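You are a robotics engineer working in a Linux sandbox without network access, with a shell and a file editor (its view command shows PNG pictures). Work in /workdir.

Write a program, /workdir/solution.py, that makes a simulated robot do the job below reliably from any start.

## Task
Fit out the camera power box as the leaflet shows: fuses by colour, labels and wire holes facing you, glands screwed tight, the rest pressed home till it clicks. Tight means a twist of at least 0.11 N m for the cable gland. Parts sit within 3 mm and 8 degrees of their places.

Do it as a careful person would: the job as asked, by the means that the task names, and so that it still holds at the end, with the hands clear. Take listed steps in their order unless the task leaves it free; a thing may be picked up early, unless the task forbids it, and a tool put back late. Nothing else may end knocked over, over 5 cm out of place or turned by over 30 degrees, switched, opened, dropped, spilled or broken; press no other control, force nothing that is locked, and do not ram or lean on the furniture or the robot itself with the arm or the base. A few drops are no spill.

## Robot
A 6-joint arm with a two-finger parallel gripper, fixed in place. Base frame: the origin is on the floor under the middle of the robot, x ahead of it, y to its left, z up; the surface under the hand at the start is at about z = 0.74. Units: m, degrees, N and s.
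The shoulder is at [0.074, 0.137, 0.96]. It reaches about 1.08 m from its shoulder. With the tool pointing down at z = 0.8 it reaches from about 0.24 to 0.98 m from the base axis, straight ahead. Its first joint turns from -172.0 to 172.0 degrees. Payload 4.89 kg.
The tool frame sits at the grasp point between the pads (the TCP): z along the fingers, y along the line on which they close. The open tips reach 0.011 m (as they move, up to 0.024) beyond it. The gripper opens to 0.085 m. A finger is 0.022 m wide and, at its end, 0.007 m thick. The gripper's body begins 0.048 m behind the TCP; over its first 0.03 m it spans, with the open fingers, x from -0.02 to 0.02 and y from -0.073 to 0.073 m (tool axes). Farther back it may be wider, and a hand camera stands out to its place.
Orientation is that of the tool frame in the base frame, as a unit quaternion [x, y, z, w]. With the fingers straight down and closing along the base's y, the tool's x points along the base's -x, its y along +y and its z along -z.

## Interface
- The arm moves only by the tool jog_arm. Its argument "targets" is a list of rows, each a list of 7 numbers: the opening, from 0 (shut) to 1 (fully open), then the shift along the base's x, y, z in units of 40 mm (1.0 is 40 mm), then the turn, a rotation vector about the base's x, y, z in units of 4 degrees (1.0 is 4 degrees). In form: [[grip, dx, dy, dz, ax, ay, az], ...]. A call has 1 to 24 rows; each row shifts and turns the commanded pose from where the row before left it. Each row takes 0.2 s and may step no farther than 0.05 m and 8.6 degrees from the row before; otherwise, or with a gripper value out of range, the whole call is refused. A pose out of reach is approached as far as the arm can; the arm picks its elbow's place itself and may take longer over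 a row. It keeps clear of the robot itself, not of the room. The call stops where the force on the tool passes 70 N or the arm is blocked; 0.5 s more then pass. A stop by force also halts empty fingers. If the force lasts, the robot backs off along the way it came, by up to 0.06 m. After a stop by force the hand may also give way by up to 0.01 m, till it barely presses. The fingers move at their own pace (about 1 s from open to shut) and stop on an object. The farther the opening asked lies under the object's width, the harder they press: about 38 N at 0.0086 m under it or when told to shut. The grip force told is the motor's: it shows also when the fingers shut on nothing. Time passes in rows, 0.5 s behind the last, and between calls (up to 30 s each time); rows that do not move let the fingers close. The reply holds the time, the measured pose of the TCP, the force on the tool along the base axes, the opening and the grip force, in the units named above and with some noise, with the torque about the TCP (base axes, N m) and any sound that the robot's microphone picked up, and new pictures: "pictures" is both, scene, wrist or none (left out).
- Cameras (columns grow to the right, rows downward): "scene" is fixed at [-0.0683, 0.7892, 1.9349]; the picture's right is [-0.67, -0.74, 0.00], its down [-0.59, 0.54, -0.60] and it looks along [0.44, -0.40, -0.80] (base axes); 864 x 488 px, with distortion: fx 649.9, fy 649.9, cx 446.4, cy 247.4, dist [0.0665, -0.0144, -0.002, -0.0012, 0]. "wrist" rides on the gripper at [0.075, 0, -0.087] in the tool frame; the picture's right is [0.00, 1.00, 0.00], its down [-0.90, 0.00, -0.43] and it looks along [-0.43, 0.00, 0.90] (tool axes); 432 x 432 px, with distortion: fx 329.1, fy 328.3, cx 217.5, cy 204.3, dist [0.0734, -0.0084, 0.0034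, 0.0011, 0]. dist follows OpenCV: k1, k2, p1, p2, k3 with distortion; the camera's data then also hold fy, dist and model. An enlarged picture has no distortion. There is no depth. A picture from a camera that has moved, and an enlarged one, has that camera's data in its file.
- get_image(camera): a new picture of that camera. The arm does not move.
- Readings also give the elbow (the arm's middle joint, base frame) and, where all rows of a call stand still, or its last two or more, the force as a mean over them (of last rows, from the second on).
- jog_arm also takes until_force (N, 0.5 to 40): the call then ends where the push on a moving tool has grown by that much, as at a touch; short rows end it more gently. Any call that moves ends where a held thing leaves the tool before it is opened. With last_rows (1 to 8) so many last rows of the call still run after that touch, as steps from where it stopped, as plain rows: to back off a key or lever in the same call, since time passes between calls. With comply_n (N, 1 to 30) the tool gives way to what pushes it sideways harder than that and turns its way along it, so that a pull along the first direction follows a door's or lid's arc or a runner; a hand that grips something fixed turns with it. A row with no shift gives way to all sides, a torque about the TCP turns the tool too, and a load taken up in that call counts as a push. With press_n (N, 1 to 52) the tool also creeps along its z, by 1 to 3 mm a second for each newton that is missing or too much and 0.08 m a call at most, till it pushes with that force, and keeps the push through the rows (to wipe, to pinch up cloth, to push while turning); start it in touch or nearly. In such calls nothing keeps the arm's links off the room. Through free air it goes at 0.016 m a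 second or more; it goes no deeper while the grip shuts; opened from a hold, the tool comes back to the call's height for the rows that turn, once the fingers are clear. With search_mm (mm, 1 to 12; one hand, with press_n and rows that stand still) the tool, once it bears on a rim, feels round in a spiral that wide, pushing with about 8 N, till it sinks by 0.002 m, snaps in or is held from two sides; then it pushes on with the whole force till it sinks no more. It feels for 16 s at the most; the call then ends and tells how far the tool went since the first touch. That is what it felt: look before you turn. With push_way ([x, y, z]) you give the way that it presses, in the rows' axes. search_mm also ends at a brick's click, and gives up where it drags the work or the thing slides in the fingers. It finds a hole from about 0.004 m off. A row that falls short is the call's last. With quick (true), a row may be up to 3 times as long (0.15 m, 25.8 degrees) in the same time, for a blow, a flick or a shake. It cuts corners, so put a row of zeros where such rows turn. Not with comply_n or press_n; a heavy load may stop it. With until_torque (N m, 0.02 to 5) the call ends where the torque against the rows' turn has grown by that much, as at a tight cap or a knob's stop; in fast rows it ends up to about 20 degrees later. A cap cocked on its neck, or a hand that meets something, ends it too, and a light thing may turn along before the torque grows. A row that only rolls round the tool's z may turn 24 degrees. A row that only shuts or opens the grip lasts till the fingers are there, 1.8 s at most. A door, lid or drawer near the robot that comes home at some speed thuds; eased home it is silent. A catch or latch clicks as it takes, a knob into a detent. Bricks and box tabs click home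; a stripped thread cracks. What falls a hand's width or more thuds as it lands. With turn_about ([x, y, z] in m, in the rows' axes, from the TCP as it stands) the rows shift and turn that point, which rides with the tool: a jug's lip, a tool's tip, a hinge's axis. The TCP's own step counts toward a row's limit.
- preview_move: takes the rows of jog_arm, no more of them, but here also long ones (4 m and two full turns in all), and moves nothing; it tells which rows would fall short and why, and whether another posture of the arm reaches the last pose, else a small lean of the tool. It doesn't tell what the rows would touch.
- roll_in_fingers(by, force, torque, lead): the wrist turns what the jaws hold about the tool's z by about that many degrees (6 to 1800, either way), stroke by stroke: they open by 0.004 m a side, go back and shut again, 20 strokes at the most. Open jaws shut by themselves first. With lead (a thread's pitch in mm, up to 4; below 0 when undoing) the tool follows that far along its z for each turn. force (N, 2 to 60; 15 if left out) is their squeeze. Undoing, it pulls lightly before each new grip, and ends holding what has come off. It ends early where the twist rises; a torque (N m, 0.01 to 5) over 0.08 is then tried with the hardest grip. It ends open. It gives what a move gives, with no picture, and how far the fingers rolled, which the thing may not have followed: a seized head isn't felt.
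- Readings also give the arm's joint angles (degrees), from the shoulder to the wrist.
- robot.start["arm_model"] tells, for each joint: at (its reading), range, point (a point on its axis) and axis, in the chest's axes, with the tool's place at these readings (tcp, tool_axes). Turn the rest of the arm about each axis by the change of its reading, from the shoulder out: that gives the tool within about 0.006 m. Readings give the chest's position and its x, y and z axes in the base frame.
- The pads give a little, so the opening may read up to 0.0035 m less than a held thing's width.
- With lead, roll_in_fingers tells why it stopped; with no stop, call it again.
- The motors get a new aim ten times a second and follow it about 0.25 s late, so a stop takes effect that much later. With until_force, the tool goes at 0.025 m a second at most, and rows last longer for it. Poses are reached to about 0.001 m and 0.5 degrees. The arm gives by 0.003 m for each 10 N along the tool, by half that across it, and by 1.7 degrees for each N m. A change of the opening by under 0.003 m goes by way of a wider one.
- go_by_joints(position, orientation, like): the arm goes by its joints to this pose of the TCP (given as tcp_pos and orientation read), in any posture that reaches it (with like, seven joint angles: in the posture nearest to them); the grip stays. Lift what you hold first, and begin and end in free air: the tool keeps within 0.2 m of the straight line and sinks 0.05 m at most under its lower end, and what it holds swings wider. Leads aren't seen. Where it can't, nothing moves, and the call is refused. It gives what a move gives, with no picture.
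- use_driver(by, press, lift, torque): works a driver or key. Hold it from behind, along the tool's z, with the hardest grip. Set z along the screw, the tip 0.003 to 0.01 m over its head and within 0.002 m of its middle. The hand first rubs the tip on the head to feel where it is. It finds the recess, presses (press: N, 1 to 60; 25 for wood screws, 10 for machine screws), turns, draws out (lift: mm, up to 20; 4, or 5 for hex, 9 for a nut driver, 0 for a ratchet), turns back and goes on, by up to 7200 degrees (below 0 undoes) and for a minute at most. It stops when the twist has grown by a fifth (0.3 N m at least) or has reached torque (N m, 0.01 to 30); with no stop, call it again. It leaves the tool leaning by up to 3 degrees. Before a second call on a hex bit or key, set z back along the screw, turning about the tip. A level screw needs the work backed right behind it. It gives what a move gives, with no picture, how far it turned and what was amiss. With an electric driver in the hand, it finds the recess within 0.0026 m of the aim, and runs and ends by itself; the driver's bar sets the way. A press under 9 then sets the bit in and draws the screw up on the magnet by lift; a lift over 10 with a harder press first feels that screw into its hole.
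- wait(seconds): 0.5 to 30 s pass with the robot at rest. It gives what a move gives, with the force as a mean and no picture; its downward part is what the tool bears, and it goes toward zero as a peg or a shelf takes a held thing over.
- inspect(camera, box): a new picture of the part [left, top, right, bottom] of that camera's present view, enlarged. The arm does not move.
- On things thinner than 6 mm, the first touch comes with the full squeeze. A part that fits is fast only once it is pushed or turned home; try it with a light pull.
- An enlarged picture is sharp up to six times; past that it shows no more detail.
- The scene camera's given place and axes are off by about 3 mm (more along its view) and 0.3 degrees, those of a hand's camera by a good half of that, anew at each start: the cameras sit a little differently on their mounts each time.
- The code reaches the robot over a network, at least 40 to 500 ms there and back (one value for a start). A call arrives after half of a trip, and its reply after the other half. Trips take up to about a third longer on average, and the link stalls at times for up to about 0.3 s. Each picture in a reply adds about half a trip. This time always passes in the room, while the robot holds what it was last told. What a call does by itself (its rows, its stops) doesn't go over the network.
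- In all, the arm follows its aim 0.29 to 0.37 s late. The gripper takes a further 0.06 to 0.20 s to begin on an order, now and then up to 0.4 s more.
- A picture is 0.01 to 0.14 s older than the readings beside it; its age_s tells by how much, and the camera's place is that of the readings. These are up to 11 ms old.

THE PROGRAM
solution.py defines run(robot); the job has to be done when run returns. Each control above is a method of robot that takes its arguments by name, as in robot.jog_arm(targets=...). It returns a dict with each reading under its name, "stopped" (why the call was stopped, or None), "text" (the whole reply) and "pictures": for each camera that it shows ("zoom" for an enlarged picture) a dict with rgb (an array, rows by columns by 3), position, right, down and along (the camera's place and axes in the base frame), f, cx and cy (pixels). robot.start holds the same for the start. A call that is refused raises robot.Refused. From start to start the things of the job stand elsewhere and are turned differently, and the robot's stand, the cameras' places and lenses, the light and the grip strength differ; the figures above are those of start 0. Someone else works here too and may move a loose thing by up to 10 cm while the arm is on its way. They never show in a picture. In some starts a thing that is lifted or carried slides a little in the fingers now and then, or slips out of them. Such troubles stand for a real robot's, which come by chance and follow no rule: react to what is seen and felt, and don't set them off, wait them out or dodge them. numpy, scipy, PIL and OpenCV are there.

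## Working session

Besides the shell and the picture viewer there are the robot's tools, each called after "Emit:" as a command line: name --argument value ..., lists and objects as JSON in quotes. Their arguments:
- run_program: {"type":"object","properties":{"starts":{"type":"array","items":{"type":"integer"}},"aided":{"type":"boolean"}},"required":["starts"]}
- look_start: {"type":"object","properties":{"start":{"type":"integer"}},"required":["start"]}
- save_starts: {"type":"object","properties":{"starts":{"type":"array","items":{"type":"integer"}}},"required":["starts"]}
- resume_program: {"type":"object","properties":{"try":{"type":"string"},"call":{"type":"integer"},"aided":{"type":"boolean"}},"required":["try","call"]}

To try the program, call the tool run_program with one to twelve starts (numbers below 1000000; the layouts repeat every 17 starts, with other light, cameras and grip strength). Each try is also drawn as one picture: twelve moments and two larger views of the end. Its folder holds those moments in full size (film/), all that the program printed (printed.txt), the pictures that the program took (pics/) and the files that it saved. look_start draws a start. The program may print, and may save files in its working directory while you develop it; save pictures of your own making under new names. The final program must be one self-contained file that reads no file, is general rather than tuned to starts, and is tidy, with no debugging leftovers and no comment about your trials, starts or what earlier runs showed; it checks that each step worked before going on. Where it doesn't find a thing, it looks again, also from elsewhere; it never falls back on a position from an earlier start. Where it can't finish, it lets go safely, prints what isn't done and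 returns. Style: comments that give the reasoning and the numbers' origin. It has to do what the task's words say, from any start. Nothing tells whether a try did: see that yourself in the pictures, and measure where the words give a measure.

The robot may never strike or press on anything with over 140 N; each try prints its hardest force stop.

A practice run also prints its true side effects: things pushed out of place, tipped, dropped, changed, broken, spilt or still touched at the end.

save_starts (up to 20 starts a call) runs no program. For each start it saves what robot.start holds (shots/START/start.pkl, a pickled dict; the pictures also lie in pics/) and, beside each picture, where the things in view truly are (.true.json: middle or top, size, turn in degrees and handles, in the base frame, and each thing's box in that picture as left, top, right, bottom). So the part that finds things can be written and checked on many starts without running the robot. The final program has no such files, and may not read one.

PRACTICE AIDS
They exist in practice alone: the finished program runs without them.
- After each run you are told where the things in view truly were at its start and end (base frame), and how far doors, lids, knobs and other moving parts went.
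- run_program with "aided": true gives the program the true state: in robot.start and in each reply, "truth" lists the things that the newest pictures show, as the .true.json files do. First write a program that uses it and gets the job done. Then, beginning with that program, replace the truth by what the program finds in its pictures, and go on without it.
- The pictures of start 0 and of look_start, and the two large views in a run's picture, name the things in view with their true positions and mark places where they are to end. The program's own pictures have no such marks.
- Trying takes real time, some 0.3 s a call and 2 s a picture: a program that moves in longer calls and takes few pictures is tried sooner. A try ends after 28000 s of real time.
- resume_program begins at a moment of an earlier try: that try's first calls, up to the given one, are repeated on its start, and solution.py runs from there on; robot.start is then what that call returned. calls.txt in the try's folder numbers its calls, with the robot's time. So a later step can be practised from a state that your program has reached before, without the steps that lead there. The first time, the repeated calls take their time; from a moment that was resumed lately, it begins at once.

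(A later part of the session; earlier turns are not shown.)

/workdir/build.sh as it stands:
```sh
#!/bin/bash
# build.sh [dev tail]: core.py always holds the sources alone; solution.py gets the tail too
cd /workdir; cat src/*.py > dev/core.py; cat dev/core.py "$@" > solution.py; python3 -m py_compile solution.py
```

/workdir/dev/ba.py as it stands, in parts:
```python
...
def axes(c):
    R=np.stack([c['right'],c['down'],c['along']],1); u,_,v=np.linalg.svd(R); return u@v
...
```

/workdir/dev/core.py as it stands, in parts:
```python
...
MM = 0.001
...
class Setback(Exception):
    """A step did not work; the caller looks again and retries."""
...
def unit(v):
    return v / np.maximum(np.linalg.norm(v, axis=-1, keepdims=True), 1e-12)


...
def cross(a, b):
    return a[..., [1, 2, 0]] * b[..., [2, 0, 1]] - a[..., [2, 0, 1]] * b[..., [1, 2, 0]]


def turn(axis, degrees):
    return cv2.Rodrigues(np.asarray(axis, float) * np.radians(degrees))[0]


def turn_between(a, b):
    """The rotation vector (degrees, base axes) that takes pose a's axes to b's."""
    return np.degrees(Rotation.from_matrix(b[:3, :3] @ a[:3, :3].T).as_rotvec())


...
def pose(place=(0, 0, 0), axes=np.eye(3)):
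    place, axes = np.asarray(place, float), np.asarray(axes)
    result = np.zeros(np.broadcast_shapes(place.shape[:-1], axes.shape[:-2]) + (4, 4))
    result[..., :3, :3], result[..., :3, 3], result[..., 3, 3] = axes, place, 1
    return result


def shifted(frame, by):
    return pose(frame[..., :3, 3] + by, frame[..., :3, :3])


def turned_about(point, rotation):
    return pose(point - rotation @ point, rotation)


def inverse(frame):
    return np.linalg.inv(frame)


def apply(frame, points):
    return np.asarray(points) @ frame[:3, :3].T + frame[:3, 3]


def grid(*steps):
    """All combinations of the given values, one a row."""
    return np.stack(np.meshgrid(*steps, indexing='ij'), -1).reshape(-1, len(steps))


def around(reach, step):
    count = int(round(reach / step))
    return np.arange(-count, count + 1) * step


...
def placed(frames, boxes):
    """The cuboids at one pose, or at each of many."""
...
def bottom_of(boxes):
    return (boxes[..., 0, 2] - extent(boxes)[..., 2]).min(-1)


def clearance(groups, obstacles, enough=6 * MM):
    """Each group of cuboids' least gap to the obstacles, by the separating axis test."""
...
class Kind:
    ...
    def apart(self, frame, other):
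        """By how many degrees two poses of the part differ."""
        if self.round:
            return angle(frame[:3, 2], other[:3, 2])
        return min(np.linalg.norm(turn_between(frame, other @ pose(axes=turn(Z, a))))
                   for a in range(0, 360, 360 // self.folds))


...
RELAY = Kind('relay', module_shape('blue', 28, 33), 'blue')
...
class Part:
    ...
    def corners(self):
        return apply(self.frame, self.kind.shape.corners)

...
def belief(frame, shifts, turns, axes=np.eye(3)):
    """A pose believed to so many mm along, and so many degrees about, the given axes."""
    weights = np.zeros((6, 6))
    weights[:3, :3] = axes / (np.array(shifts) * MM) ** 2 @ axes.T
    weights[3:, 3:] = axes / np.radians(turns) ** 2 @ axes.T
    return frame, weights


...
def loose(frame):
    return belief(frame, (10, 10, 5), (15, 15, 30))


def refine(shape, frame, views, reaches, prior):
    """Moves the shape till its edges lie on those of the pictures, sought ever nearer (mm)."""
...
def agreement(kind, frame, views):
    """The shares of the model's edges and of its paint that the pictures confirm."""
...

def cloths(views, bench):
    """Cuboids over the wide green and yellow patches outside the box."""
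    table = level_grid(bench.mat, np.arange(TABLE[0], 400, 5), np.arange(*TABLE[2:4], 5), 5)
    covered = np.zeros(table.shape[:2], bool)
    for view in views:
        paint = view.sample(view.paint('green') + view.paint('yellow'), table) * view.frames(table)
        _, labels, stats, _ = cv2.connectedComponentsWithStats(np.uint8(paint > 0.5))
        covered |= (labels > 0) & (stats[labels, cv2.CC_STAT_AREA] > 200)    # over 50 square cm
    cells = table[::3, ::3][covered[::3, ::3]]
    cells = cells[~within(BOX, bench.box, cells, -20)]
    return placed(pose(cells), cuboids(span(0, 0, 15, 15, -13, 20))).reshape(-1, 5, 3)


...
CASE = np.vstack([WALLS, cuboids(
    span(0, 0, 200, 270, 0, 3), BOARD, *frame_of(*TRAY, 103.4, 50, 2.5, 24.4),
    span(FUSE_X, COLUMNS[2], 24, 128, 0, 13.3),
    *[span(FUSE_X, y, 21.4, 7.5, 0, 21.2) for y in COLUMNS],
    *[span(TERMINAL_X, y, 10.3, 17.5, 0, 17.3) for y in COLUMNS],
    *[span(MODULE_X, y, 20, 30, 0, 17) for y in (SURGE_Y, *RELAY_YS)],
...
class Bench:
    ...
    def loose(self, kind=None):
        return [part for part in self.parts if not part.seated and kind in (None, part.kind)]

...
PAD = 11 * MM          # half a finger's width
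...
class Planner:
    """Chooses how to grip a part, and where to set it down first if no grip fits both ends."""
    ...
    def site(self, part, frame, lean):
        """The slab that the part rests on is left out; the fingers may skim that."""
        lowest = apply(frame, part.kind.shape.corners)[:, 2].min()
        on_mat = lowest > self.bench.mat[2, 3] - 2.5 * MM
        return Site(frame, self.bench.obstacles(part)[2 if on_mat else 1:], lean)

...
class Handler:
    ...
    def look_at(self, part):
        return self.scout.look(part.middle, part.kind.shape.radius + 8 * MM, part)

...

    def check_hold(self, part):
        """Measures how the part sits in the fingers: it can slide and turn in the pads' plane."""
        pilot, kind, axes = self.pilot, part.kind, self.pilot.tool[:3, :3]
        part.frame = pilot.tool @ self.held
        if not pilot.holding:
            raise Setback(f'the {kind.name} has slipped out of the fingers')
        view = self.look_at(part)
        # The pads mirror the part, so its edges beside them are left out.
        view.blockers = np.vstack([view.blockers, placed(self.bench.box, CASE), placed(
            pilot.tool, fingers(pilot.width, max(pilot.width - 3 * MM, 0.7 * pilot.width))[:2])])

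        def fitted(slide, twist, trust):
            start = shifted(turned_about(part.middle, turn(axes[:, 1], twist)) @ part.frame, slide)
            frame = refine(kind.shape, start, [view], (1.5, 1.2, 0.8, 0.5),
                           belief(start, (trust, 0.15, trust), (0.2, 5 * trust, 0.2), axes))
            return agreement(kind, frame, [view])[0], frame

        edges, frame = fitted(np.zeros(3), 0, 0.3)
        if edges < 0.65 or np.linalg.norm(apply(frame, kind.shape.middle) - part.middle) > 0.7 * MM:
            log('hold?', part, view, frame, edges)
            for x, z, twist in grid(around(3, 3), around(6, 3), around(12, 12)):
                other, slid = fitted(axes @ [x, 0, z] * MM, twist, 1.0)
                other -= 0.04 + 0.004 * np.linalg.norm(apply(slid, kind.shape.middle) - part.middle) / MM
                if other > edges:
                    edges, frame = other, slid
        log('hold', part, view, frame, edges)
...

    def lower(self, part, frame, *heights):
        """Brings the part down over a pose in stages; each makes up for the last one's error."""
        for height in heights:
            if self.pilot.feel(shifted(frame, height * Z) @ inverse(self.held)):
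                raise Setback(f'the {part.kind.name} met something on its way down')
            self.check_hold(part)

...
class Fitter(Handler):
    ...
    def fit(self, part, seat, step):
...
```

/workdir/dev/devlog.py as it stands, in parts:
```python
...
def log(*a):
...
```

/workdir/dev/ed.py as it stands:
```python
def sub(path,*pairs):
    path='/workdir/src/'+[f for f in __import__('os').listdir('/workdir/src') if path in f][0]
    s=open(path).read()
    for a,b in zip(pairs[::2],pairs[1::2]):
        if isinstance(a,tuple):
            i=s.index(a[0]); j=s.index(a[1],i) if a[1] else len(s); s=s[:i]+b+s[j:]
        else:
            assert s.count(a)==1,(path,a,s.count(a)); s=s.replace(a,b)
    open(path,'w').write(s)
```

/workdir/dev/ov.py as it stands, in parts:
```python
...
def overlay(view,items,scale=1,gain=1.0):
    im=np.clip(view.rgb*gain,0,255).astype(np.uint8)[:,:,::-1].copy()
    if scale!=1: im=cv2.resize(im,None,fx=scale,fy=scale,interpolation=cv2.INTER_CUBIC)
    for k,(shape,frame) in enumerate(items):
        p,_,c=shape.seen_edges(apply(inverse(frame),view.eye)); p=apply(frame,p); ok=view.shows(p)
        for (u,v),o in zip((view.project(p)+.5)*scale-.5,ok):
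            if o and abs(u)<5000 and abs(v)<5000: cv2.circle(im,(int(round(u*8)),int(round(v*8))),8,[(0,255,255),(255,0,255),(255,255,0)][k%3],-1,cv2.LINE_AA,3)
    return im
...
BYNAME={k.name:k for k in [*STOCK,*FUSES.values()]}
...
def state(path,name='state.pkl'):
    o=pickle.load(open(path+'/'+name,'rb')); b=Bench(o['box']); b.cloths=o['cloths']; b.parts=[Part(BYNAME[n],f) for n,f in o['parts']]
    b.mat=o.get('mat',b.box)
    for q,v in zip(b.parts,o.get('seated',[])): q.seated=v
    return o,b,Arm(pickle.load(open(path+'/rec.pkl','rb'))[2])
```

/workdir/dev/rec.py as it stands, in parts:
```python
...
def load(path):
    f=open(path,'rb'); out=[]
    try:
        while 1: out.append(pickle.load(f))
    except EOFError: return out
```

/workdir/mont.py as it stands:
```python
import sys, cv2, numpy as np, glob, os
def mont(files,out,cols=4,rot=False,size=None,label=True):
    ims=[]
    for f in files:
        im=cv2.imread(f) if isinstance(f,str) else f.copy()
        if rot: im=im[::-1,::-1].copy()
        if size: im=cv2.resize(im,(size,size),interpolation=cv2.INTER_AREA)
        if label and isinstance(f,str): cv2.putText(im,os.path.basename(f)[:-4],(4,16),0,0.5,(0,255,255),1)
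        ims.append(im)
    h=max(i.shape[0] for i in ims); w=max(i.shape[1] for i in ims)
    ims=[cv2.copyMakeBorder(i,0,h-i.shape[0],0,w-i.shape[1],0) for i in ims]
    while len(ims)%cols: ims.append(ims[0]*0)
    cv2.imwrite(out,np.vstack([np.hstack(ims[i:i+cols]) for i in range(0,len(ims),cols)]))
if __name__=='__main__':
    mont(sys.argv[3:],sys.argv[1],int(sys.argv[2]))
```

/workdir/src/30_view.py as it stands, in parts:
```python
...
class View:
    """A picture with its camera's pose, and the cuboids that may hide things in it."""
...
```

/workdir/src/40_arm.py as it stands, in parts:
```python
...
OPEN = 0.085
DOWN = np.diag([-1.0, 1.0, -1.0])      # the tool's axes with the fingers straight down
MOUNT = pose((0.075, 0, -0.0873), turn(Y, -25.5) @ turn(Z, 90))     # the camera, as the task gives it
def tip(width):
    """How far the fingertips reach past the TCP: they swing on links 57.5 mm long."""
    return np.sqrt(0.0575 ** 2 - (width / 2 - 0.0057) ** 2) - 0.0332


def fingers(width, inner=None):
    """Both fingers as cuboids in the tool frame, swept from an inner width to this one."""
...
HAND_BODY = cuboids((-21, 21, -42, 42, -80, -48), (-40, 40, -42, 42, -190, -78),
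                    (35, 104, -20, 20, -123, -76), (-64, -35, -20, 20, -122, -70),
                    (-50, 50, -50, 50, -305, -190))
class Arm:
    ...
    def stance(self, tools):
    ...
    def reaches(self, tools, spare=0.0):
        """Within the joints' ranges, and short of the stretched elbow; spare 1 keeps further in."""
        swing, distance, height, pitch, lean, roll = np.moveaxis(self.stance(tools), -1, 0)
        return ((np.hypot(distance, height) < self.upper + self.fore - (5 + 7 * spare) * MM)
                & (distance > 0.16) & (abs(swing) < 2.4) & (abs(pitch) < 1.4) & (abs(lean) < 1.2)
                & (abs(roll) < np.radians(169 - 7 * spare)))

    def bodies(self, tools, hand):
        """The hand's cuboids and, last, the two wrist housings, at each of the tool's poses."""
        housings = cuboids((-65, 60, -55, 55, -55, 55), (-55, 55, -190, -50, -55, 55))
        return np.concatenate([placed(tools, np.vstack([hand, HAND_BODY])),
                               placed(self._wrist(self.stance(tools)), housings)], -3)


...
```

View /workdir/v/a.png

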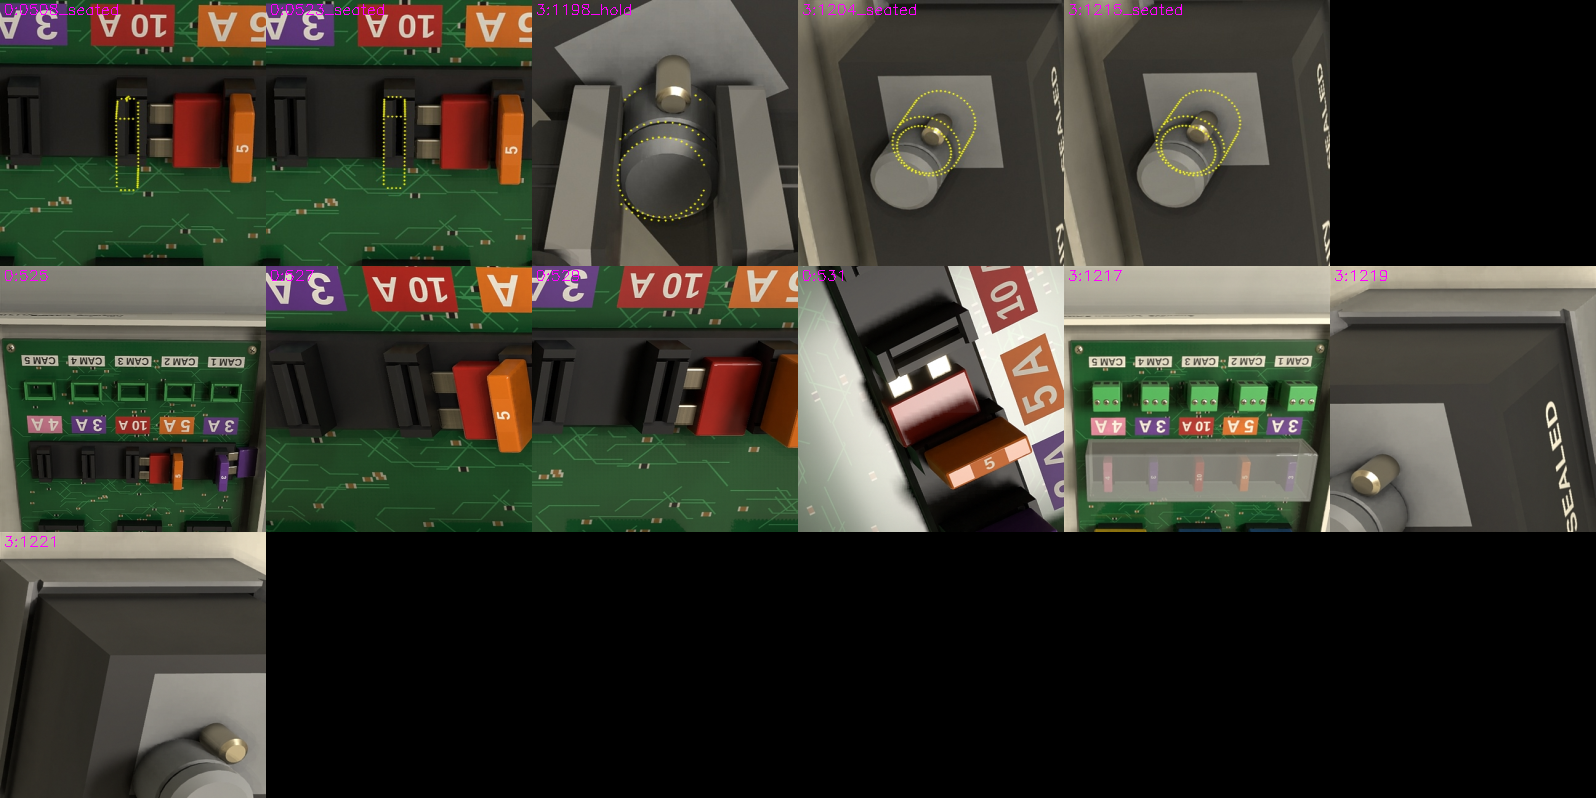

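```bash
cd /workdir/dev; export OMP_NUM_THREADS=1 OPENBLAS_NUM_THREADS=1; cat > t22.py <<'E'
from ov import *
D=pickle.load(open('holds008.pkl','rb'))
def views(c):
    for h in c['holds']:
        if h['touched']: break
        v=View(h['pic'],c['corr'],c['white']); tool=v.given@inverse(MOUNT); w=h['width']
        v.blockers=np.vstack([placed(tool,np.vstack([fingers(w+3*MM),HAND_BODY[:1],fingers(w,max(w-3*MM,.7*w))[:2]])),placed(c['box'],CASE)])
        yield h,v,tool
def held0(c):
    kind=BYNAME[c['kind']]; held=MOUNT@inverse(View(c['pic']).given)@c['frame']; return kind,shifted(held,-Y*apply(held,kind.shape.middle)[1])
if __name__=='__main__':
  res={}
  for c in D:
    kind,held=held0(c)
    for h,v,tool in views(c):
        ax=tool[:3,:3]; st=tool@held; f=refine(kind.shape,st,[v],(1.5,1.2,.8,.5,.4),belief(st,(2,.5,2),(1,3,1),ax)); e=agreement(kind,f,[v])[0]
        m=apply(st,kind.shape.middle); d=(apply(f,kind.shape.middle)-m)/MM; s=unit(m-v.eye)
        res.setdefault(c['kind'].split()[-1],[]).append([d@s,d@cross(ax[:,1],s),turn_between(st,f)@ax[:,1],e])
  for k,A in res.items():
    A=np.array(A); print(k,len(A),'med',np.median(A,0),'mad',1.5*np.median(abs(A-np.median(A,0)),0),'max',abs(A).max(0)[:3])
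  ims=[]
  for c in D:
    if 'cap' in c['kind'] and len(ims)<8:
        kind,held=held0(c)
        for h,v,tool in list(views(c))[:1]: ims.append(cv2.resize(overlay(v,[(kind.shape,refine(kind.shape,tool@held,[v],(1,.7,.5),belief(tool@held,(.3,.3,.3),(1,1,1))))],gain=1.6),(400,400)))
  mont(ims[:4],'../v/a.png',4)
E
python3 t22.py
```

```text
gland 49 med [0.42 0.02 0.09 0.79] mad [0.27 0.11 0.21 0.02] max [2.13 0.54 3.13]
fuse 132 med [-0.75  0.09 -0.37  0.87] mad [0.42 0.34 1.28 0.05] max [2.89 1.05 4.7 ]
block 87 med [ 0.31 -0.02 -0.26  0.8 ] mad [0.48 0.25 0.72 0.04] max [1.75 0.69 5.  ]
cover 12 med [0.44 0.25 0.47 0.93] mad [0.18 0.13 0.16 0.02] max [0.77 0.59 0.84]
relay 39 med [ 0.36 -0.    1.06  0.91] mad [0.76 0.15 1.46 0.04] max [2.68 0.94 2.61]
guard 15 med [-0.18 -0.16  0.57  0.95] mad [0.34 0.08 0.56 0.01] max [1.11 0.73 1.42]
battery 16 med [-0.03 -0.02 -0.08  0.93] mad [0.06 0.11 0.11 0.02] max [0.2  0.21 0.18]
cap 31 med [ 0.35 -0.23 -0.32  0.89] mad [0.55 0.31 0.15 0.02] max [1.73 1.62 1.44]
```

View /workdir/v/a.png

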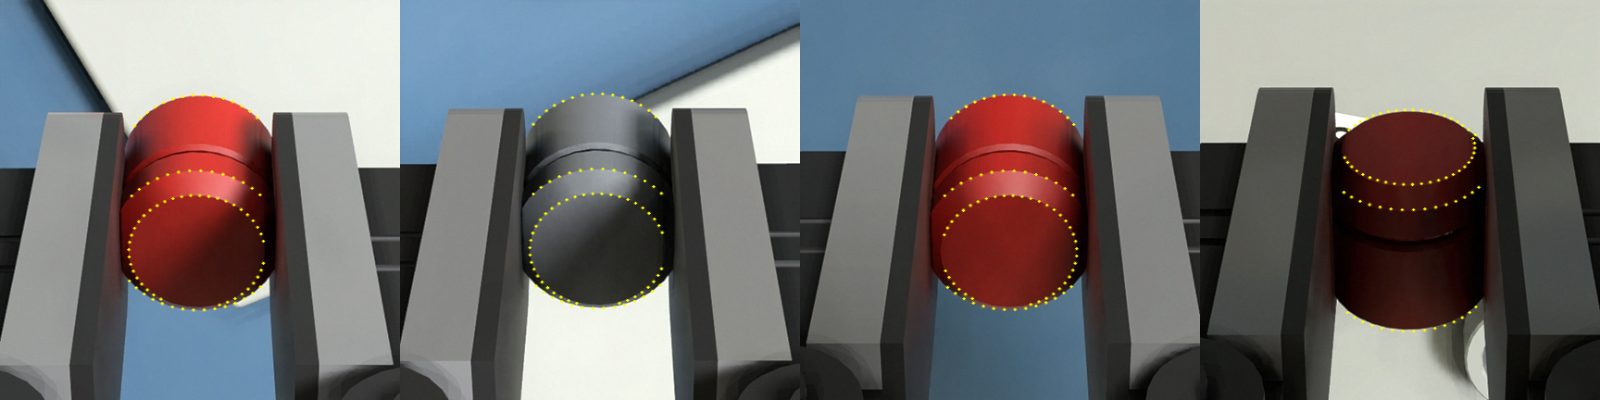

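```bash
cd /workdir/dev; export OMP_NUM_THREADS=1 OPENBLAS_NUM_THREADS=1; python3 - <<'E'
from ed import sub
sub('70_',("    def check_hold","    def lower"),'''    def check_hold(self, part):
        """Looks how the part sits in the fingers now."""
        pilot, kind = self.pilot, part.kind
        part.frame = pilot.tool @ self.held
        if not pilot.holding:
            raise Setback(f'the {kind.name} has slipped out of the fingers')
        view = self.look_at(part)
        # The pads mirror the part, so its edges beside them are left out.
        view.blockers = np.vstack([view.blockers, placed(self.bench.box, CASE), placed(
            pilot.tool, fingers(pilot.width, max(pilot.width - 3 * MM, 0.7 * pilot.width))[:2])])
        edges, frame = follow_slide(kind, pilot.tool @ self.held, view, pilot.tool[:3, :3])
        log('hold', part, view, frame, edges)
        if edges < 0.35:
            raise Setback(f'the {kind.name} has shifted too far in the fingers')
        part.frame, self.held = frame, inverse(pilot.tool) @ frame
        pilot.load = placed(self.held, kind.shape.boxes)

''')
sub('37_',"def cloths(",'''def follow_slide(kind, frame, view, axes):
    """The share of a held part's edges that are confirmed, and its pose; axes are the tool's.

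    One picture tells depth to 0.5 mm only, so the old pose stands unless a change is plain.
    """
    shape, middle = kind.shape, apply(frame, kind.shape.middle)
    across = unit(cross(axes[:, 1], view.eye - middle))       # it slides in the pads' plane

    def fitted(start, trust):
        found = refine(shape, start, [view], (1.5, 1.2, 0.8, 0.5),
                       belief(start, (trust, 0.3, trust), (1.5, 5 * trust, 1.5), axes))
        return agreement(kind, found, [view])[0], found

    edges, found = fitted(frame, 0.3)
    moved = np.linalg.norm(apply(found, shape.middle) - middle) > 0.5 * MM or kind.apart(found, frame) > 2.5
    best = edges, found if moved and edges > 0.7 else frame
    if moved or edges < 0.75:
        for slide, twist in grid(around(6 * MM, 1.5 * MM), around(10, 10)):
            start = shifted(turned_about(middle, turn(axes[:, 1], twist)) @ frame, slide * across)
            other = fitted(fitted(start, 1.0)[1], 1.0)
            if other[0] > max(best[0], edges + 0.4 * (1 - edges), 0.65):
                best = other
    return best


def cloths(''')
E
cd ..; ./build.sh dev/devlog.py; cd dev; cat > t23.py <<'E'
from t22 import *
rng=np.random.default_rng(0); res={}; t=time.time()
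for c in D[int(sys.argv[1])::2]:
    kind,held=held0(c)
    for i,(h,v,tool) in enumerate(views(c)):
        ax=tool[:3,:3]; st=tool@held; m=apply(st,kind.shape.middle)
        e,f=follow_slide(kind,st,v,ax)
        if f is not st or e<.45: print(c['s'],h['n'],c['kind'],round(e,2),(apply(f,kind.shape.middle)-m)@ax/MM,turn_between(st,f)@ax)
        if i%2: continue
        a=rng.uniform(0,6.28); r=rng.uniform(1,5); b=shifted(turned_about(m,turn(ax[:,1],rng.uniform(-7,7)))@st,ax@[np.cos(a),0,np.sin(a)]*r*MM)
        e,f=follow_slide(kind,b,v,ax); res.setdefault(c['kind'].split()[-1],[]).append([np.linalg.norm(apply(f,kind.shape.middle)-m)/MM,kind.apart(f,st)])
for k,A in res.items(): print(k,len(A),np.percentile(A,[50,75,90,100],axis=0).T.ravel())
print(time.time()-t)
E
python3 t23.py 0 > /tmp/o0 & python3 t23.py 1; wait; cat /tmp/o0
```

```text
0 302 purple fuse 0.71 [ 0.32 -0.33  0.26] [ 0.56 -1.09 -0.18]
0 304 purple fuse 0.9 [ 0.5  -0.02  0.21] [ 0.22  1.22 -0.13]
0 308 purple fuse 0.91 [ 0.5  -0.03  0.21] [ 0.25  1.42 -0.23]
1 300 purple fuse 0.87 [ 1.13 -0.27 -0.77] [ 1.66 -4.1  -2.19]
1 303 purple fuse 0.9 [ 0.46 -0.38  0.18] [ 1.98  0.77 -1.92]
1 305 purple fuse 0.84 [ 0.27 -0.36  0.2 ] [ 1.96 -0.97 -1.59]
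1 307 purple fuse 0.87 [ 0.4  -0.35  0.19] [ 2.05  0.28 -1.84]
1 629 red fuse 0.83 [0.43 0.51 0.22] [-1.02  0.53  0.43]
1 631 red fuse 0.84 [0.4  0.48 0.21] [-1.14  0.18  0.67]
1 633 red fuse 0.78 [0.39 0.49 0.2 ] [-1.28  0.24  0.74]
1 852 terminal block 0.82 [-0.09  0.35 -0.06] [-2.32 -0.66  0.9 ]
1 1023 relay 0.96 [0.56 0.05 0.52] [0.22 1.78 0.15]
1 1025 relay 0.95 [ 0.97  0.11 -0.22] [-0.02 -0.82  0.25]
1 1027 relay 0.86 [0.68 0.11 0.35] [0.06 1.   0.24]
2 298 orange fuse 0.76 [ 0.82 -0.11  0.54] [-0.19  1.16  0.04]
2 697 terminal block 0.71 [0.28 0.16 0.09] [-0.31  3.98  1.23]
2 805 terminal block 0.73 [ 0.42 -0.12  0.26] [-0.27 -0.39 -0.19]
2 807 terminal block 0.78 [ 0.42 -0.13  0.28] [-0.25 -0.59 -0.09]
2 809 terminal block 0.77 [ 0.42 -0.11  0.28] [-0.31 -0.65 -0.08]
2 1067 red cap 0.9 [0.03 0.01 1.11] [-2.4  -0.66  1.34]
2 1069 red cap 0.73 [0.44 0.02 0.4 ] [-0.33  0.29  0.18]
2 1071 red cap 0.86 [-0.17  0.04  1.36] [-1.65 -0.81  1.07]
3 567 pink fuse 0.89 [0.7  0.15 0.42] [ 0.22  0.08 -0.09]
3 569 pink fuse 0.79 [0.69 0.12 0.41] [ 0.13 -0.06 -0.  ]
3 571 pink fuse 0.74 [0.72 0.18 0.43] [ 0.2  -0.17  0.01]
3 715 terminal block 0.84 [-0.22  0.08  0.92] [ 1.29 -1.12 -0.14]
3 780 terminal block 0.76 [0.48 0.11 0.36] [ 0.47 -0.02  0.02]
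3 782 terminal block 0.78 [0.49 0.05 0.33] [0.09 0.17 0.12]
3 784 terminal block 0.75 [0.48 0.05 0.34] [0.12 0.14 0.2 ]
3 786 terminal block 0.74 [0.49 0.09 0.35] [-0.07  0.09  0.27]
3 1073 surge guard 0.93 [0.43 0.14 0.32] [ 0.03 -0.21  0.16]
3 1075 surge guard 0.96 [0.54 0.06 0.44] [-0.05 -0.68  0.2 ]
3 1077 surge guard 0.96 [0.57 0.06 0.43] [-0.07 -0.68  0.21]
gland 13 [0.37 1.04 2.63 3.   0.56 0.87 4.08 6.52]
fuse 35 [ 1.25  2.05  2.86  4.19  2.19  3.85  4.78 24.26]
cover 6 [0.56 0.73 2.43 4.12 0.64 0.9  0.99 1.01]
block 22 [2.06 2.65 3.09 4.7  2.26 2.81 3.25 3.8 ]
relay 10 [ 0.89  1.29  2.15  3.6   2.26  3.7   5.72 12.  ]
guard 4 [0.67 0.83 1.   1.11 0.55 1.15 1.83 2.27]
cap 9 [0.58 0.86 1.19 1.2  0.79 1.22 1.67 2.96]
battery 4 [0.18 0.28 0.3  0.3  0.14 0.15 0.17 0.18]
65.79611325263977
0 359 orange fuse 0.92 [0.65 0.04 0.32] [ 0.14  0.03 -0.18]
0 361 orange fuse 0.92 [0.61 0.05 0.33] [ 0.16  0.16 -0.37]
0 475 red fuse 0.89 [ 1.08 -0.04 -0.28] [ 1.25 -4.76 -1.78]
0 478 red fuse 0.84 [ 0.45 -0.19  0.34] [ 1.34 -1.3  -1.29]
0 480 red fuse 0.87 [ 0.63 -0.17  0.38] [ 1.48  0.06 -1.59]
0 482 red fuse 0.89 [ 0.64 -0.17  0.38] [ 1.47  0.27 -1.5 ]
1 1002 relay 0.92 [-0.32  0.06 -0.08] [ 0.13  2.57 -0.05]
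2 186 gland 0.77 [-0.49 -0.15 -0.18] [-1.19  0.49  0.19]
2 188 gland 0.73 [-0.46 -0.15 -0.21] [-1.15  0.51  0.07]
2 190 gland 0.72 [-0.46 -0.15 -0.2 ] [-1.09  0.56  0.07]
2 192 gland 0.76 [-0.41 -0.17 -0.22] [-0.94  0.67 -0.06]
2 264 purple fuse 0.91 [0.85 0.07 0.52] [-0.72 -0.51  0.93]
2 266 purple fuse 0.87 [0.86 0.07 0.53] [-0.85  0.03  1.02]
2 268 purple fuse 0.89 [0.88 0.08 0.52] [-0.66  0.13  0.96]
2 270 purple fuse 0.87 [0.87 0.07 0.52] [-0.73  0.08  1.  ]
2 461 purple fuse 0.71 [ 0.52 -0.    0.39] [ 0.28 -1.29 -0.36]
2 463 purple fuse 0.9 [ 0.68 -0.4   0.32] [ 0.85  1.09 -0.43]
2 465 purple fuse 0.86 [ 0.55 -0.36  0.36] [ 0.9  -0.25 -0.44]
2 467 purple fuse 0.85 [ 0.59 -0.35  0.37] [ 0.92 -0.21 -0.66]
2 1038 red cap 0.93 [-1.64 -0.18  0.93] [-0.02  1.59 -0.54]
2 1040 red cap 0.94 [-1.42 -0.17  0.57] [-0.01  1.29 -0.37]
2 1042 red cap 0.95 [-1.62 -0.2   0.88] [-0.05  1.51 -0.31]
3 603 pink fuse 0.86 [ 0.42 -0.14  0.29] [ 1.25 -0.3  -1.16]
3 605 pink fuse 0.86 [ 0.44 -0.13  0.27] [ 1.27 -0.39 -1.17]
3 607 pink fuse 0.85 [ 0.4  -0.14  0.27] [ 1.21 -0.8  -1.05]
3 1151 red cap 0.92 [-0.78  0.17 -1.72] [-0.03 -0.21 -0.  ]
3 1153 red cap 0.88 [-0.76  0.19 -1.72] [ 0.01 -0.21  0.  ]
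3 1155 red cap 0.87 [-0.75  0.18 -1.72] [ 0.04 -0.21 -0.  ]
3 1157 red cap 0.88 [-0.8   0.19 -1.65] [-0.02 -0.22  0.05]
gland 12 [0.59 1.   1.06 1.91 0.36 1.1  1.68 1.72]
fuse 40 [1.78 2.07 2.55 5.6  2.47 3.59 5.74 6.79]
block 25 [1.93 2.69 3.52 4.92 1.72 2.94 3.55 6.4 ]
relay 12 [0.7  0.89 1.51 3.74 1.05 1.57 2.6  4.53]
battery 5 [0.29 0.3  0.31 0.31 0.4  0.53 0.58 0.61]
cap 8 [1.45 1.82 2.11 2.76 0.8  1.31 1.52 1.56]
guard 4 [0.31 0.67 1.28 1.68 1.34 1.49 1.5  1.52]
63.402929067611694
```

```bash
cd /workdir/dev; export OMP_NUM_THREADS=1 OPENBLAS_NUM_THREADS=1; python3 - <<'E'
from ed import sub
sub('37_',("def follow_slide","def cloths("),'''def follow_slide(kind, frame, view, closing, grounded):
    """The share of a held part's edges that the view confirms, and the part's pose.

    It can slide and turn in the pads' plane; while grounded, only on the level. One
    picture tells depth to 0.5 mm at best, so the old pose stands unless a change is plain.
    """
    shape, middle = kind.shape, apply(frame, kind.shape.middle)
    across = unit(cross(closing, Z if grounded else view.eye - middle))
    axes = np.c_[across, closing, cross(across, closing)]

    def fitted(start, *trusts):
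        for trust in trusts:
            shifts, twist = ((1, 0.3, 0.1), 1) if grounded else ((trust, 0.3, trust), min(5 * trust, 4))
            start = refine(shape, start, [view], (1.5, 1, 0.7, 0.5), belief(start, shifts, (2, twist, 2), axes))
        return agreement(kind, start, [view])[0], start

    edges, found = fitted(frame, 0.3)
    if edges < 0.75:
        starts = [shifted(turned_about(middle, turn(closing, twist)) @ frame, slide * across)
                  for slide, twist in grid(around(6 * MM, 1.5 * MM), around(10, 10))]
        other, slid = max((fitted(start, 1, 2) for start in starts), key=lambda fit: fit[0])
        if other > max(edges + 0.4 * (1 - edges), 0.65):
            edges, found = other, slid
    moved = np.linalg.norm(apply(found, shape.middle) - middle)
    if edges < 0.65 or (moved < 0.5 * MM and kind.apart(found, frame) < 2.5 and not grounded):
        return edges, frame
    return fitted(found, *[min(moved / MM, 3)] * 2)


''')
E
cd ..; ./build.sh dev/devlog.py; cd dev; sed -i 's/follow_slide(kind,\(.*\),v,ax)/follow_slide(kind,\1,v,ax[:,1],False)/; s/^        if f is not st.*//; s/^        e,f=follow_slide(kind,st.*//' t23.py; python3 t23.py 0 > /tmp/o0 & python3 t23.py 1; wait; cat /tmp/o0
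```

```text
gland 13 [0.61 0.64 2.77 2.92 0.43 0.65 4.4  6.52]
fuse 35 [1.6  2.68 3.25 4.03 2.26 4.94 5.82 6.34]
cover 6 [0.53 2.04 3.33 4.12 0.52 0.92 1.74 2.44]
block 22 [0.76 1.5  2.11 3.01 1.7  2.36 2.92 3.21]
relay 10 [ 0.96  1.82  3.72  3.74  2.58  4.6  11.91 11.97]
guard 4 [0.7  0.81 0.95 1.04 0.7  0.93 1.25 1.47]
cap 9 [0.59 1.08 1.28 1.47 0.84 1.34 4.31 4.47]
battery 4 [0.21 0.29 0.31 0.31 0.18 0.19 0.21 0.23]
39.73233890533447
gland 12 [0.52 0.89 1.81 3.29 0.32 1.59 1.71 2.49]
fuse 40 [1.75 2.87 3.55 6.84 2.68 4.99 5.82 6.67]
block 25 [1.46 2.32 2.82 4.04 1.28 2.35 3.31 5.08]
relay 12 [0.69 1.28 1.82 3.74 1.5  1.99 4.18 4.53]
battery 5 [0.31 0.33 0.34 0.35 0.42 0.53 0.56 0.57]
cap 8 [1.98 2.24 2.73 2.76 0.87 1.31 1.59 1.68]
guard 4 [0.4  0.76 1.31 1.68 1.27 1.47 1.5  1.52]
38.8703088760376
```

```bash
cd /workdir/dev; export OMP_NUM_THREADS=1 OPENBLAS_NUM_THREADS=1; python3 - <<'E'
import re,numpy as np
res={}
for s in range(4):
    L=[l for l in open(f'../runs/008_start{s}/log.txt') if l.startswith(('MOVE','recheck'))]
    k=0
    for l in L:
        if l.startswith('MOVE'): k=0; continue
        m=re.match(r'recheck (.*) #(\d+) d \[(.*?)\] r \[(.*?)\] \[(.*?)\]',l); e,p=map(float,m[5].split()); res.setdefault((m[1],min(k,1)),[]).append((e,p)); k+=1
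for k,A in sorted(res.items()): A=np.sort(np.array(A),0); print(k,len(A),A[:3,0],A[:4,1])
E
cat > t24.py <<'E'
from ov import *
o,b,arm=state('../runs/007_start6'); pl=Planner(arm,b)
part=max(b.loose(RELAY),key=lambda p:p.middle[1]); print(part.middle,apply(inverse(b.mat),part.middle)/MM, arm.base,arm.offset)
obst=pl.site(part,part.frame,30).obstacles
for op,flat in ((0,7.5*MM),(.05,-.025),(OPEN,-OPEN/2)):
  yaw,tilt,flip=np.hsplit(grid(np.arange(0,360,7.5),(0,-25,25,-42,42,-48,48,-53,53),(90,-90)),3)
  turns=[Rotation.from_rotvec(v,degrees=True).as_matrix() for v in (yaw*Z,tilt*X,flip*Z)]
  axes,ways=turns[0]@turns[1]@turns[2]@DOWN,turns[0][...,0]
  rear=((part.corners-part.middle)@ways.T).min(0)[:,None]-2.5*MM
  tips=part.middle+ways*(rear-flat); tips[:,2]=part.corners[:,2].min()+MM+PAD*abs(axes[:,2,0])
  tools=pose(tips-tip(op)*axes[...,2],axes)
  for k in np.flatnonzero(arm.reaches(tools,0)):
    st=arm.stance(tools[k]); B=arm.bodies(tools[k:k+1],fingers(op))
    print(op,yaw[k],tilt[k],flip[k],np.hypot(*st[1:3]).round(3),np.degrees(st[3:]),arm.reaches(tools[k],1),arm.reaches(shifted(tools[k],ways[k]*.03),1),clearance(B,obst)/MM,clearance(B,part.boxes)/MM,(bottom_of(B)-part.corners[:,2].min())/MM)
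E
python3 t24.py | sed 's/  */ /g' | awk 'NR%3==0' | head -40
```

```text
('battery', 0) 4 [0.94 0.95 0.96] [0.88 0.98 0.98 0.99]
('battery', 1) 8 [0.92 0.92 0.93] [0.9  0.95 0.97 0.98]
('fuse cover', 0) 3 [0.81 0.91 0.94] [0.98 0.98 0.99]
('fuse cover', 1) 6 [0.91 0.91 0.91] [0.87 0.88 0.93 0.95]
('gland', 0) 15 [0.73 0.75 0.83] [0.97 0.97 0.97 0.98]
('gland', 1) 30 [0.35 0.35 0.37] [0.16 0.79 0.8  0.82]
('grey cap', 0) 3 [0.92 0.93 0.95] [0.84 0.89 0.95]
('grey cap', 1) 6 [0.83 0.88 0.89] [0.32 0.52 0.52 0.52]
('orange fuse', 0) 12 [0.71 0.77 0.77] [0.82 0.93 0.94 0.95]
('orange fuse', 1) 24 [0.71 0.76 0.77] [0.84 0.86 0.86 0.87]
('pink fuse', 0) 12 [0.4  0.68 0.75] [0.6  0.63 0.65 0.8 ]
('pink fuse', 1) 22 [0.68 0.73 0.73] [0.41 0.43 0.45 0.49]
('purple fuse', 0) 15 [0.38 0.73 0.74] [0.   0.94 0.94 0.95]
('purple fuse', 1) 28 [0.69 0.7  0.71] [0.81 0.81 0.88 0.88]
('red cap', 0) 8 [0.73 0.83 0.83] [0.93 0.94 0.98 0.98]
('red cap', 1) 15 [0.23 0.67 0.71] [0.   0.94 0.94 0.95]
('red fuse', 0) 9 [0.77 0.77 0.79] [0.81 0.94 0.95 0.97]
('red fuse', 1) 18 [0.68 0.69 0.75] [0.49 0.5  0.92 0.93]
('relay', 0) 11 [0.68 0.8  0.85] [0.87 0.91 0.95 0.95]
('relay', 1) 22 [0.72 0.79 0.84] [0.85 0.88 0.92 0.92]
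('surge guard', 0) 4 [0.9  0.93 0.94] [0.95 0.99 0.99 0.99]
('surge guard', 1) 8 [0.68 0.87 0.87] [0.98 0.99 0.99 0.99]
('terminal block', 0) 24 [0.58 0.83 0.87] [0.64 0.67 0.75 0.82]
('terminal block', 1) 48 [0.69 0.7  0.74] [0.71 0.75 0.81 0.85]
0 [105.] [-53.] [-90.] 0.811 [ 48.99 -23.49 19.12] False False [-9.92] [-7.58] [-13.08]
0 [112.5] [-48.] [90.] 0.803 [ 46.18 -14.9 -166.14] False False [6.] [-7.78] [1.]
0 [112.5] [-53.] [-90.] 0.8 [ 51.17 -16.31 12.74] True False [-20.95] [-7.27] [-13.08]
0 [120.] [-53.] [-90.] 0.793 [52.47 -8.88 6.76] True True [-20.95] [-5.24] [-13.08]
0 [127.5] [-53.] [-90.] 0.789 [52.99 -1.34 1.01] True True [-24.14] [-3.64] [-13.08]
0 [135.] [-53.] [-90.] 0.789 [52.75 6.18 -4.68] True True [-24.62] [-3.24] [-13.08]
0 [142.5] [-48.] [90.] 0.798 [ 46.76 12.39 168.59] False False [-1.25] [-4.62] [1.]
0 [150.] [-48.] [90.] 0.804 [ 45. 18.87 162.08] False False [0.85] [-5.77] [1.]
0 [150.] [-53.] [-90.] 0.8 [ 49.97 20.67 -16.51] True True [-22.11] [-5.09] [-13.08]
0 [300.] [53.] [90.] 0.811 [ 52.11 -11.5 8.82] False True [-4.88] [-7.] [-13.08]
0 [315.] [42.] [90.] 0.806 [41.93 2.65 -2.94] False True [4.65] [-8.65] [1.]
0 [322.5] [42.] [90.] 0.802 [41.26 8.64 -9.72] True True [-0.13] [-8.57] [1.]
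0 [330.] [42.] [90.] 0.8 [ 39.86 14.52 -16.71] True False [-1.73] [-8.76] [1.]
0 [330.] [48.] [-90.] 0.791 [ 45.74 16.52 164.51] False False [-0.05] [-7.7] [1.]
0 [337.5] [42.] [90.] 0.801 [ 37.67 20.15 -24.05] True False [-0.13] [-9.3] [1.]
0 [337.5] [48.] [-90.] 0.792 [ 43.39 22.96 157.58] True True [2.89] [-8.46] [1.]
0 [345.] [42.] [90.] 0.806 [ 34.65 25.4 -31.83] False False [-1.03] [-9.2] [1.]
0 [345.] [48.] [-90.] 0.797 [ 40.09 28.99 150.07] True False [6.] [-7.28] [1.]
0 [352.5] [48.] [90.] 0.805 [ 35.75 34.47 -38.17] False False [-13.72] [-5.84] [-1.19]
0 [352.5] [53.] [-90.] 0.802 [ 40.26 37.94 144.03] True False [-10.1] [-5.68] [1.]
0.05 [127.5] [-42.] [-90.] 0.811 [41.94 -2.49 2.77] False False [2.96] [2.5] [1.]
0.05 [135.] [-42.] [-90.] 0.807 [41.88 3.55 -3.96] False False [-2.02] [2.5] [1.]
0.05 [142.5] [-42.] [-90.] 0.806 [ 41.1 9.53 -10.75] False True [-2.4] [2.5] [1.]
0.05 [150.] [-42.] [90.] 0.807 [ 39.6 15.33 162.28] False False [6.] [2.5] [1.]
0.05 [150.] [-48.] [-90.] 0.798 [ 45.46 17.44 -16.43] True True [-11.1] [2.5] [-3.23]
0.05 [157.5] [-42.] [90.] 0.811 [ 37.34 20.83 155.01] False True [6.] [2.5] [1.]
0.05 [157.5] [-48.] [-90.] 0.803 [ 43.04 23.72 -23.31] True True [-11.29] [2.5] [-3.23]
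0.05 [165.] [-48.] [90.] 0.81 [ 39.7 29.57 149.27] False True [5.97] [2.5] [1.]
0.05 [165.] [-53.] [-90.] 0.806 [ 44.49 32.48 -28.67] False True [-22.79] [2.5] [-14.92]
0.05 [300.] [48.] [90.] 0.805 [47.36 -8.96 8.16] False True [-11.1] [2.5] [-3.23]
0.05 [307.5] [48.] [90.] 0.8 [47.96 -2.2 1.98] True True [-11.1] [2.5] [-3.23]
0.05 [315.] [48.] [90.] 0.797 [47.83 4.6 -4.16] True True [-13.91] [2.5] [-3.23]
0.05 [322.5] [42.] [-90.] 0.807 [ 41.01 9.98 168.73] False False [6.] [2.5] [1.]
0.05 [330.] [42.] [90.] 0.81 [ 39.46 15.73 -18.23] False False [-1.74] [2.5] [1.]
0.05 [330.] [48.] [-90.] 0.801 [ 45.32 17.89 163.1 ] False False [-1.58] [2.5] [1.]
0.05 [337.5] [48.] [90.] 0.807 [ 42.84 24.14 -23.8 ] False False [-11.29] [2.5] [-3.23]
0.05 [337.5] [53.] [-90.] 0.803 [ 47.76 26.47 157.96] True False [-21.51] [2.5] [1.]
0.085 [135.] [-53.] [-90.] 0.804 [52.92 3.44 -2.59] True False [-28.8] [2.5] [-20.93]
0.085 [150.] [-42.] [90.] 0.811 [ 39.85 14.55 163.25] False False [6.] [2.5] [1.]
0.085 [150.] [-48.] [-90.] 0.803 [ 45.73 16.53 -15.5 ] True True [-17.78] [2.5] [-9.91]
```

```bash
cd /workdir/dev; export OMP_NUM_THREADS=1 OPENBLAS_NUM_THREADS=1; sed -i 's/^    print(op,yaw/    if clearance(B,obst)>-3*MM and clearance(B,part.boxes)>0 and 120<yaw[k]<330: print(op,np.argmin([clearance(B,obst[j:j+1]) for j in range(len(obst))]),clearance(B[0][:,None],obst).argmin(),yaw/' t24.py; python3 t24.py | sed 's/  */ /g' | head -40
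```

```text
[0.78 0.78 0.76] [ 24.15 454.82 8.63] [0.06 0. 0.96] 0.13399663821857277
0.05 0 12 [127.5] [-42.] [-90.] 0.811 [41.94 -2.49 2.77] False False [2.96] [2.5] [1.]
0.05 88 12 [135.] [-42.] [-90.] 0.807 [41.88 3.55 -3.96] False False [-2.02] [2.5] [1.]
0.05 88 12 [142.5] [-42.] [-90.] 0.806 [ 41.1 9.53 -10.75] False True [-2.4] [2.5] [1.]
0.05 0 0 [150.] [-42.] [90.] 0.807 [ 39.6 15.33 162.28] False False [6.] [2.5] [1.]
0.05 88 12 [150.] [-42.] [-90.] 0.807 [ 39.6 15.33 -17.72] False True [-2.4] [2.5] [1.]
0.05 26 16 [150.] [-48.] [90.] 0.798 [ 45.46 17.44 163.57] False False [-1.76] [2.5] [1.]
0.05 0 0 [157.5] [-42.] [90.] 0.811 [ 37.34 20.83 155.01] False True [6.] [2.5] [1.]
0.05 9 12 [157.5] [-42.] [-90.] 0.811 [ 37.34 20.83 -24.99] False True [-0.45] [2.5] [1.]
0.05 26 16 [157.5] [-48.] [90.] 0.803 [ 43.04 23.72 156.69] True True [1.32] [2.5] [1.]
0.05 26 16 [165.] [-48.] [90.] 0.81 [ 39.7 29.57 149.27] False True [5.97] [2.5] [1.]
0.05 1 16 [292.5] [53.] [-90.] 0.81 [ 51. -17.02 -166.66] False False [-0.74] [2.5] [1.]
0.05 89 12 [307.5] [42.] [90.] 0.809 [41.96 -1.94 2.15] False True [-0.25] [2.5] [1.]
0.05 88 12 [315.] [42.] [90.] 0.806 [41.84 4.05 -4.51] False False [-2.4] [2.5] [1.]
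0.05 88 12 [322.5] [42.] [90.] 0.807 [ 41.01 9.98 -11.27] False False [-2.4] [2.5] [1.]
0.05 0 0 [322.5] [42.] [-90.] 0.807 [ 41.01 9.98 168.73] False False [6.] [2.5] [1.]
0.085 0 0 [150.] [-42.] [90.] 0.811 [ 39.85 14.55 163.25] False False [6.] [2.5] [1.]
0.085 0 0 [157.5] [-42.] [90.] 0.812 [ 37.69 20.1 156.02] False True [6.] [2.5] [1.]
0.085 26 16 [165.] [-48.] [90.] 0.808 [ 40.21 28.82 150.31] False True [-1.45] [2.5] [1.]
```

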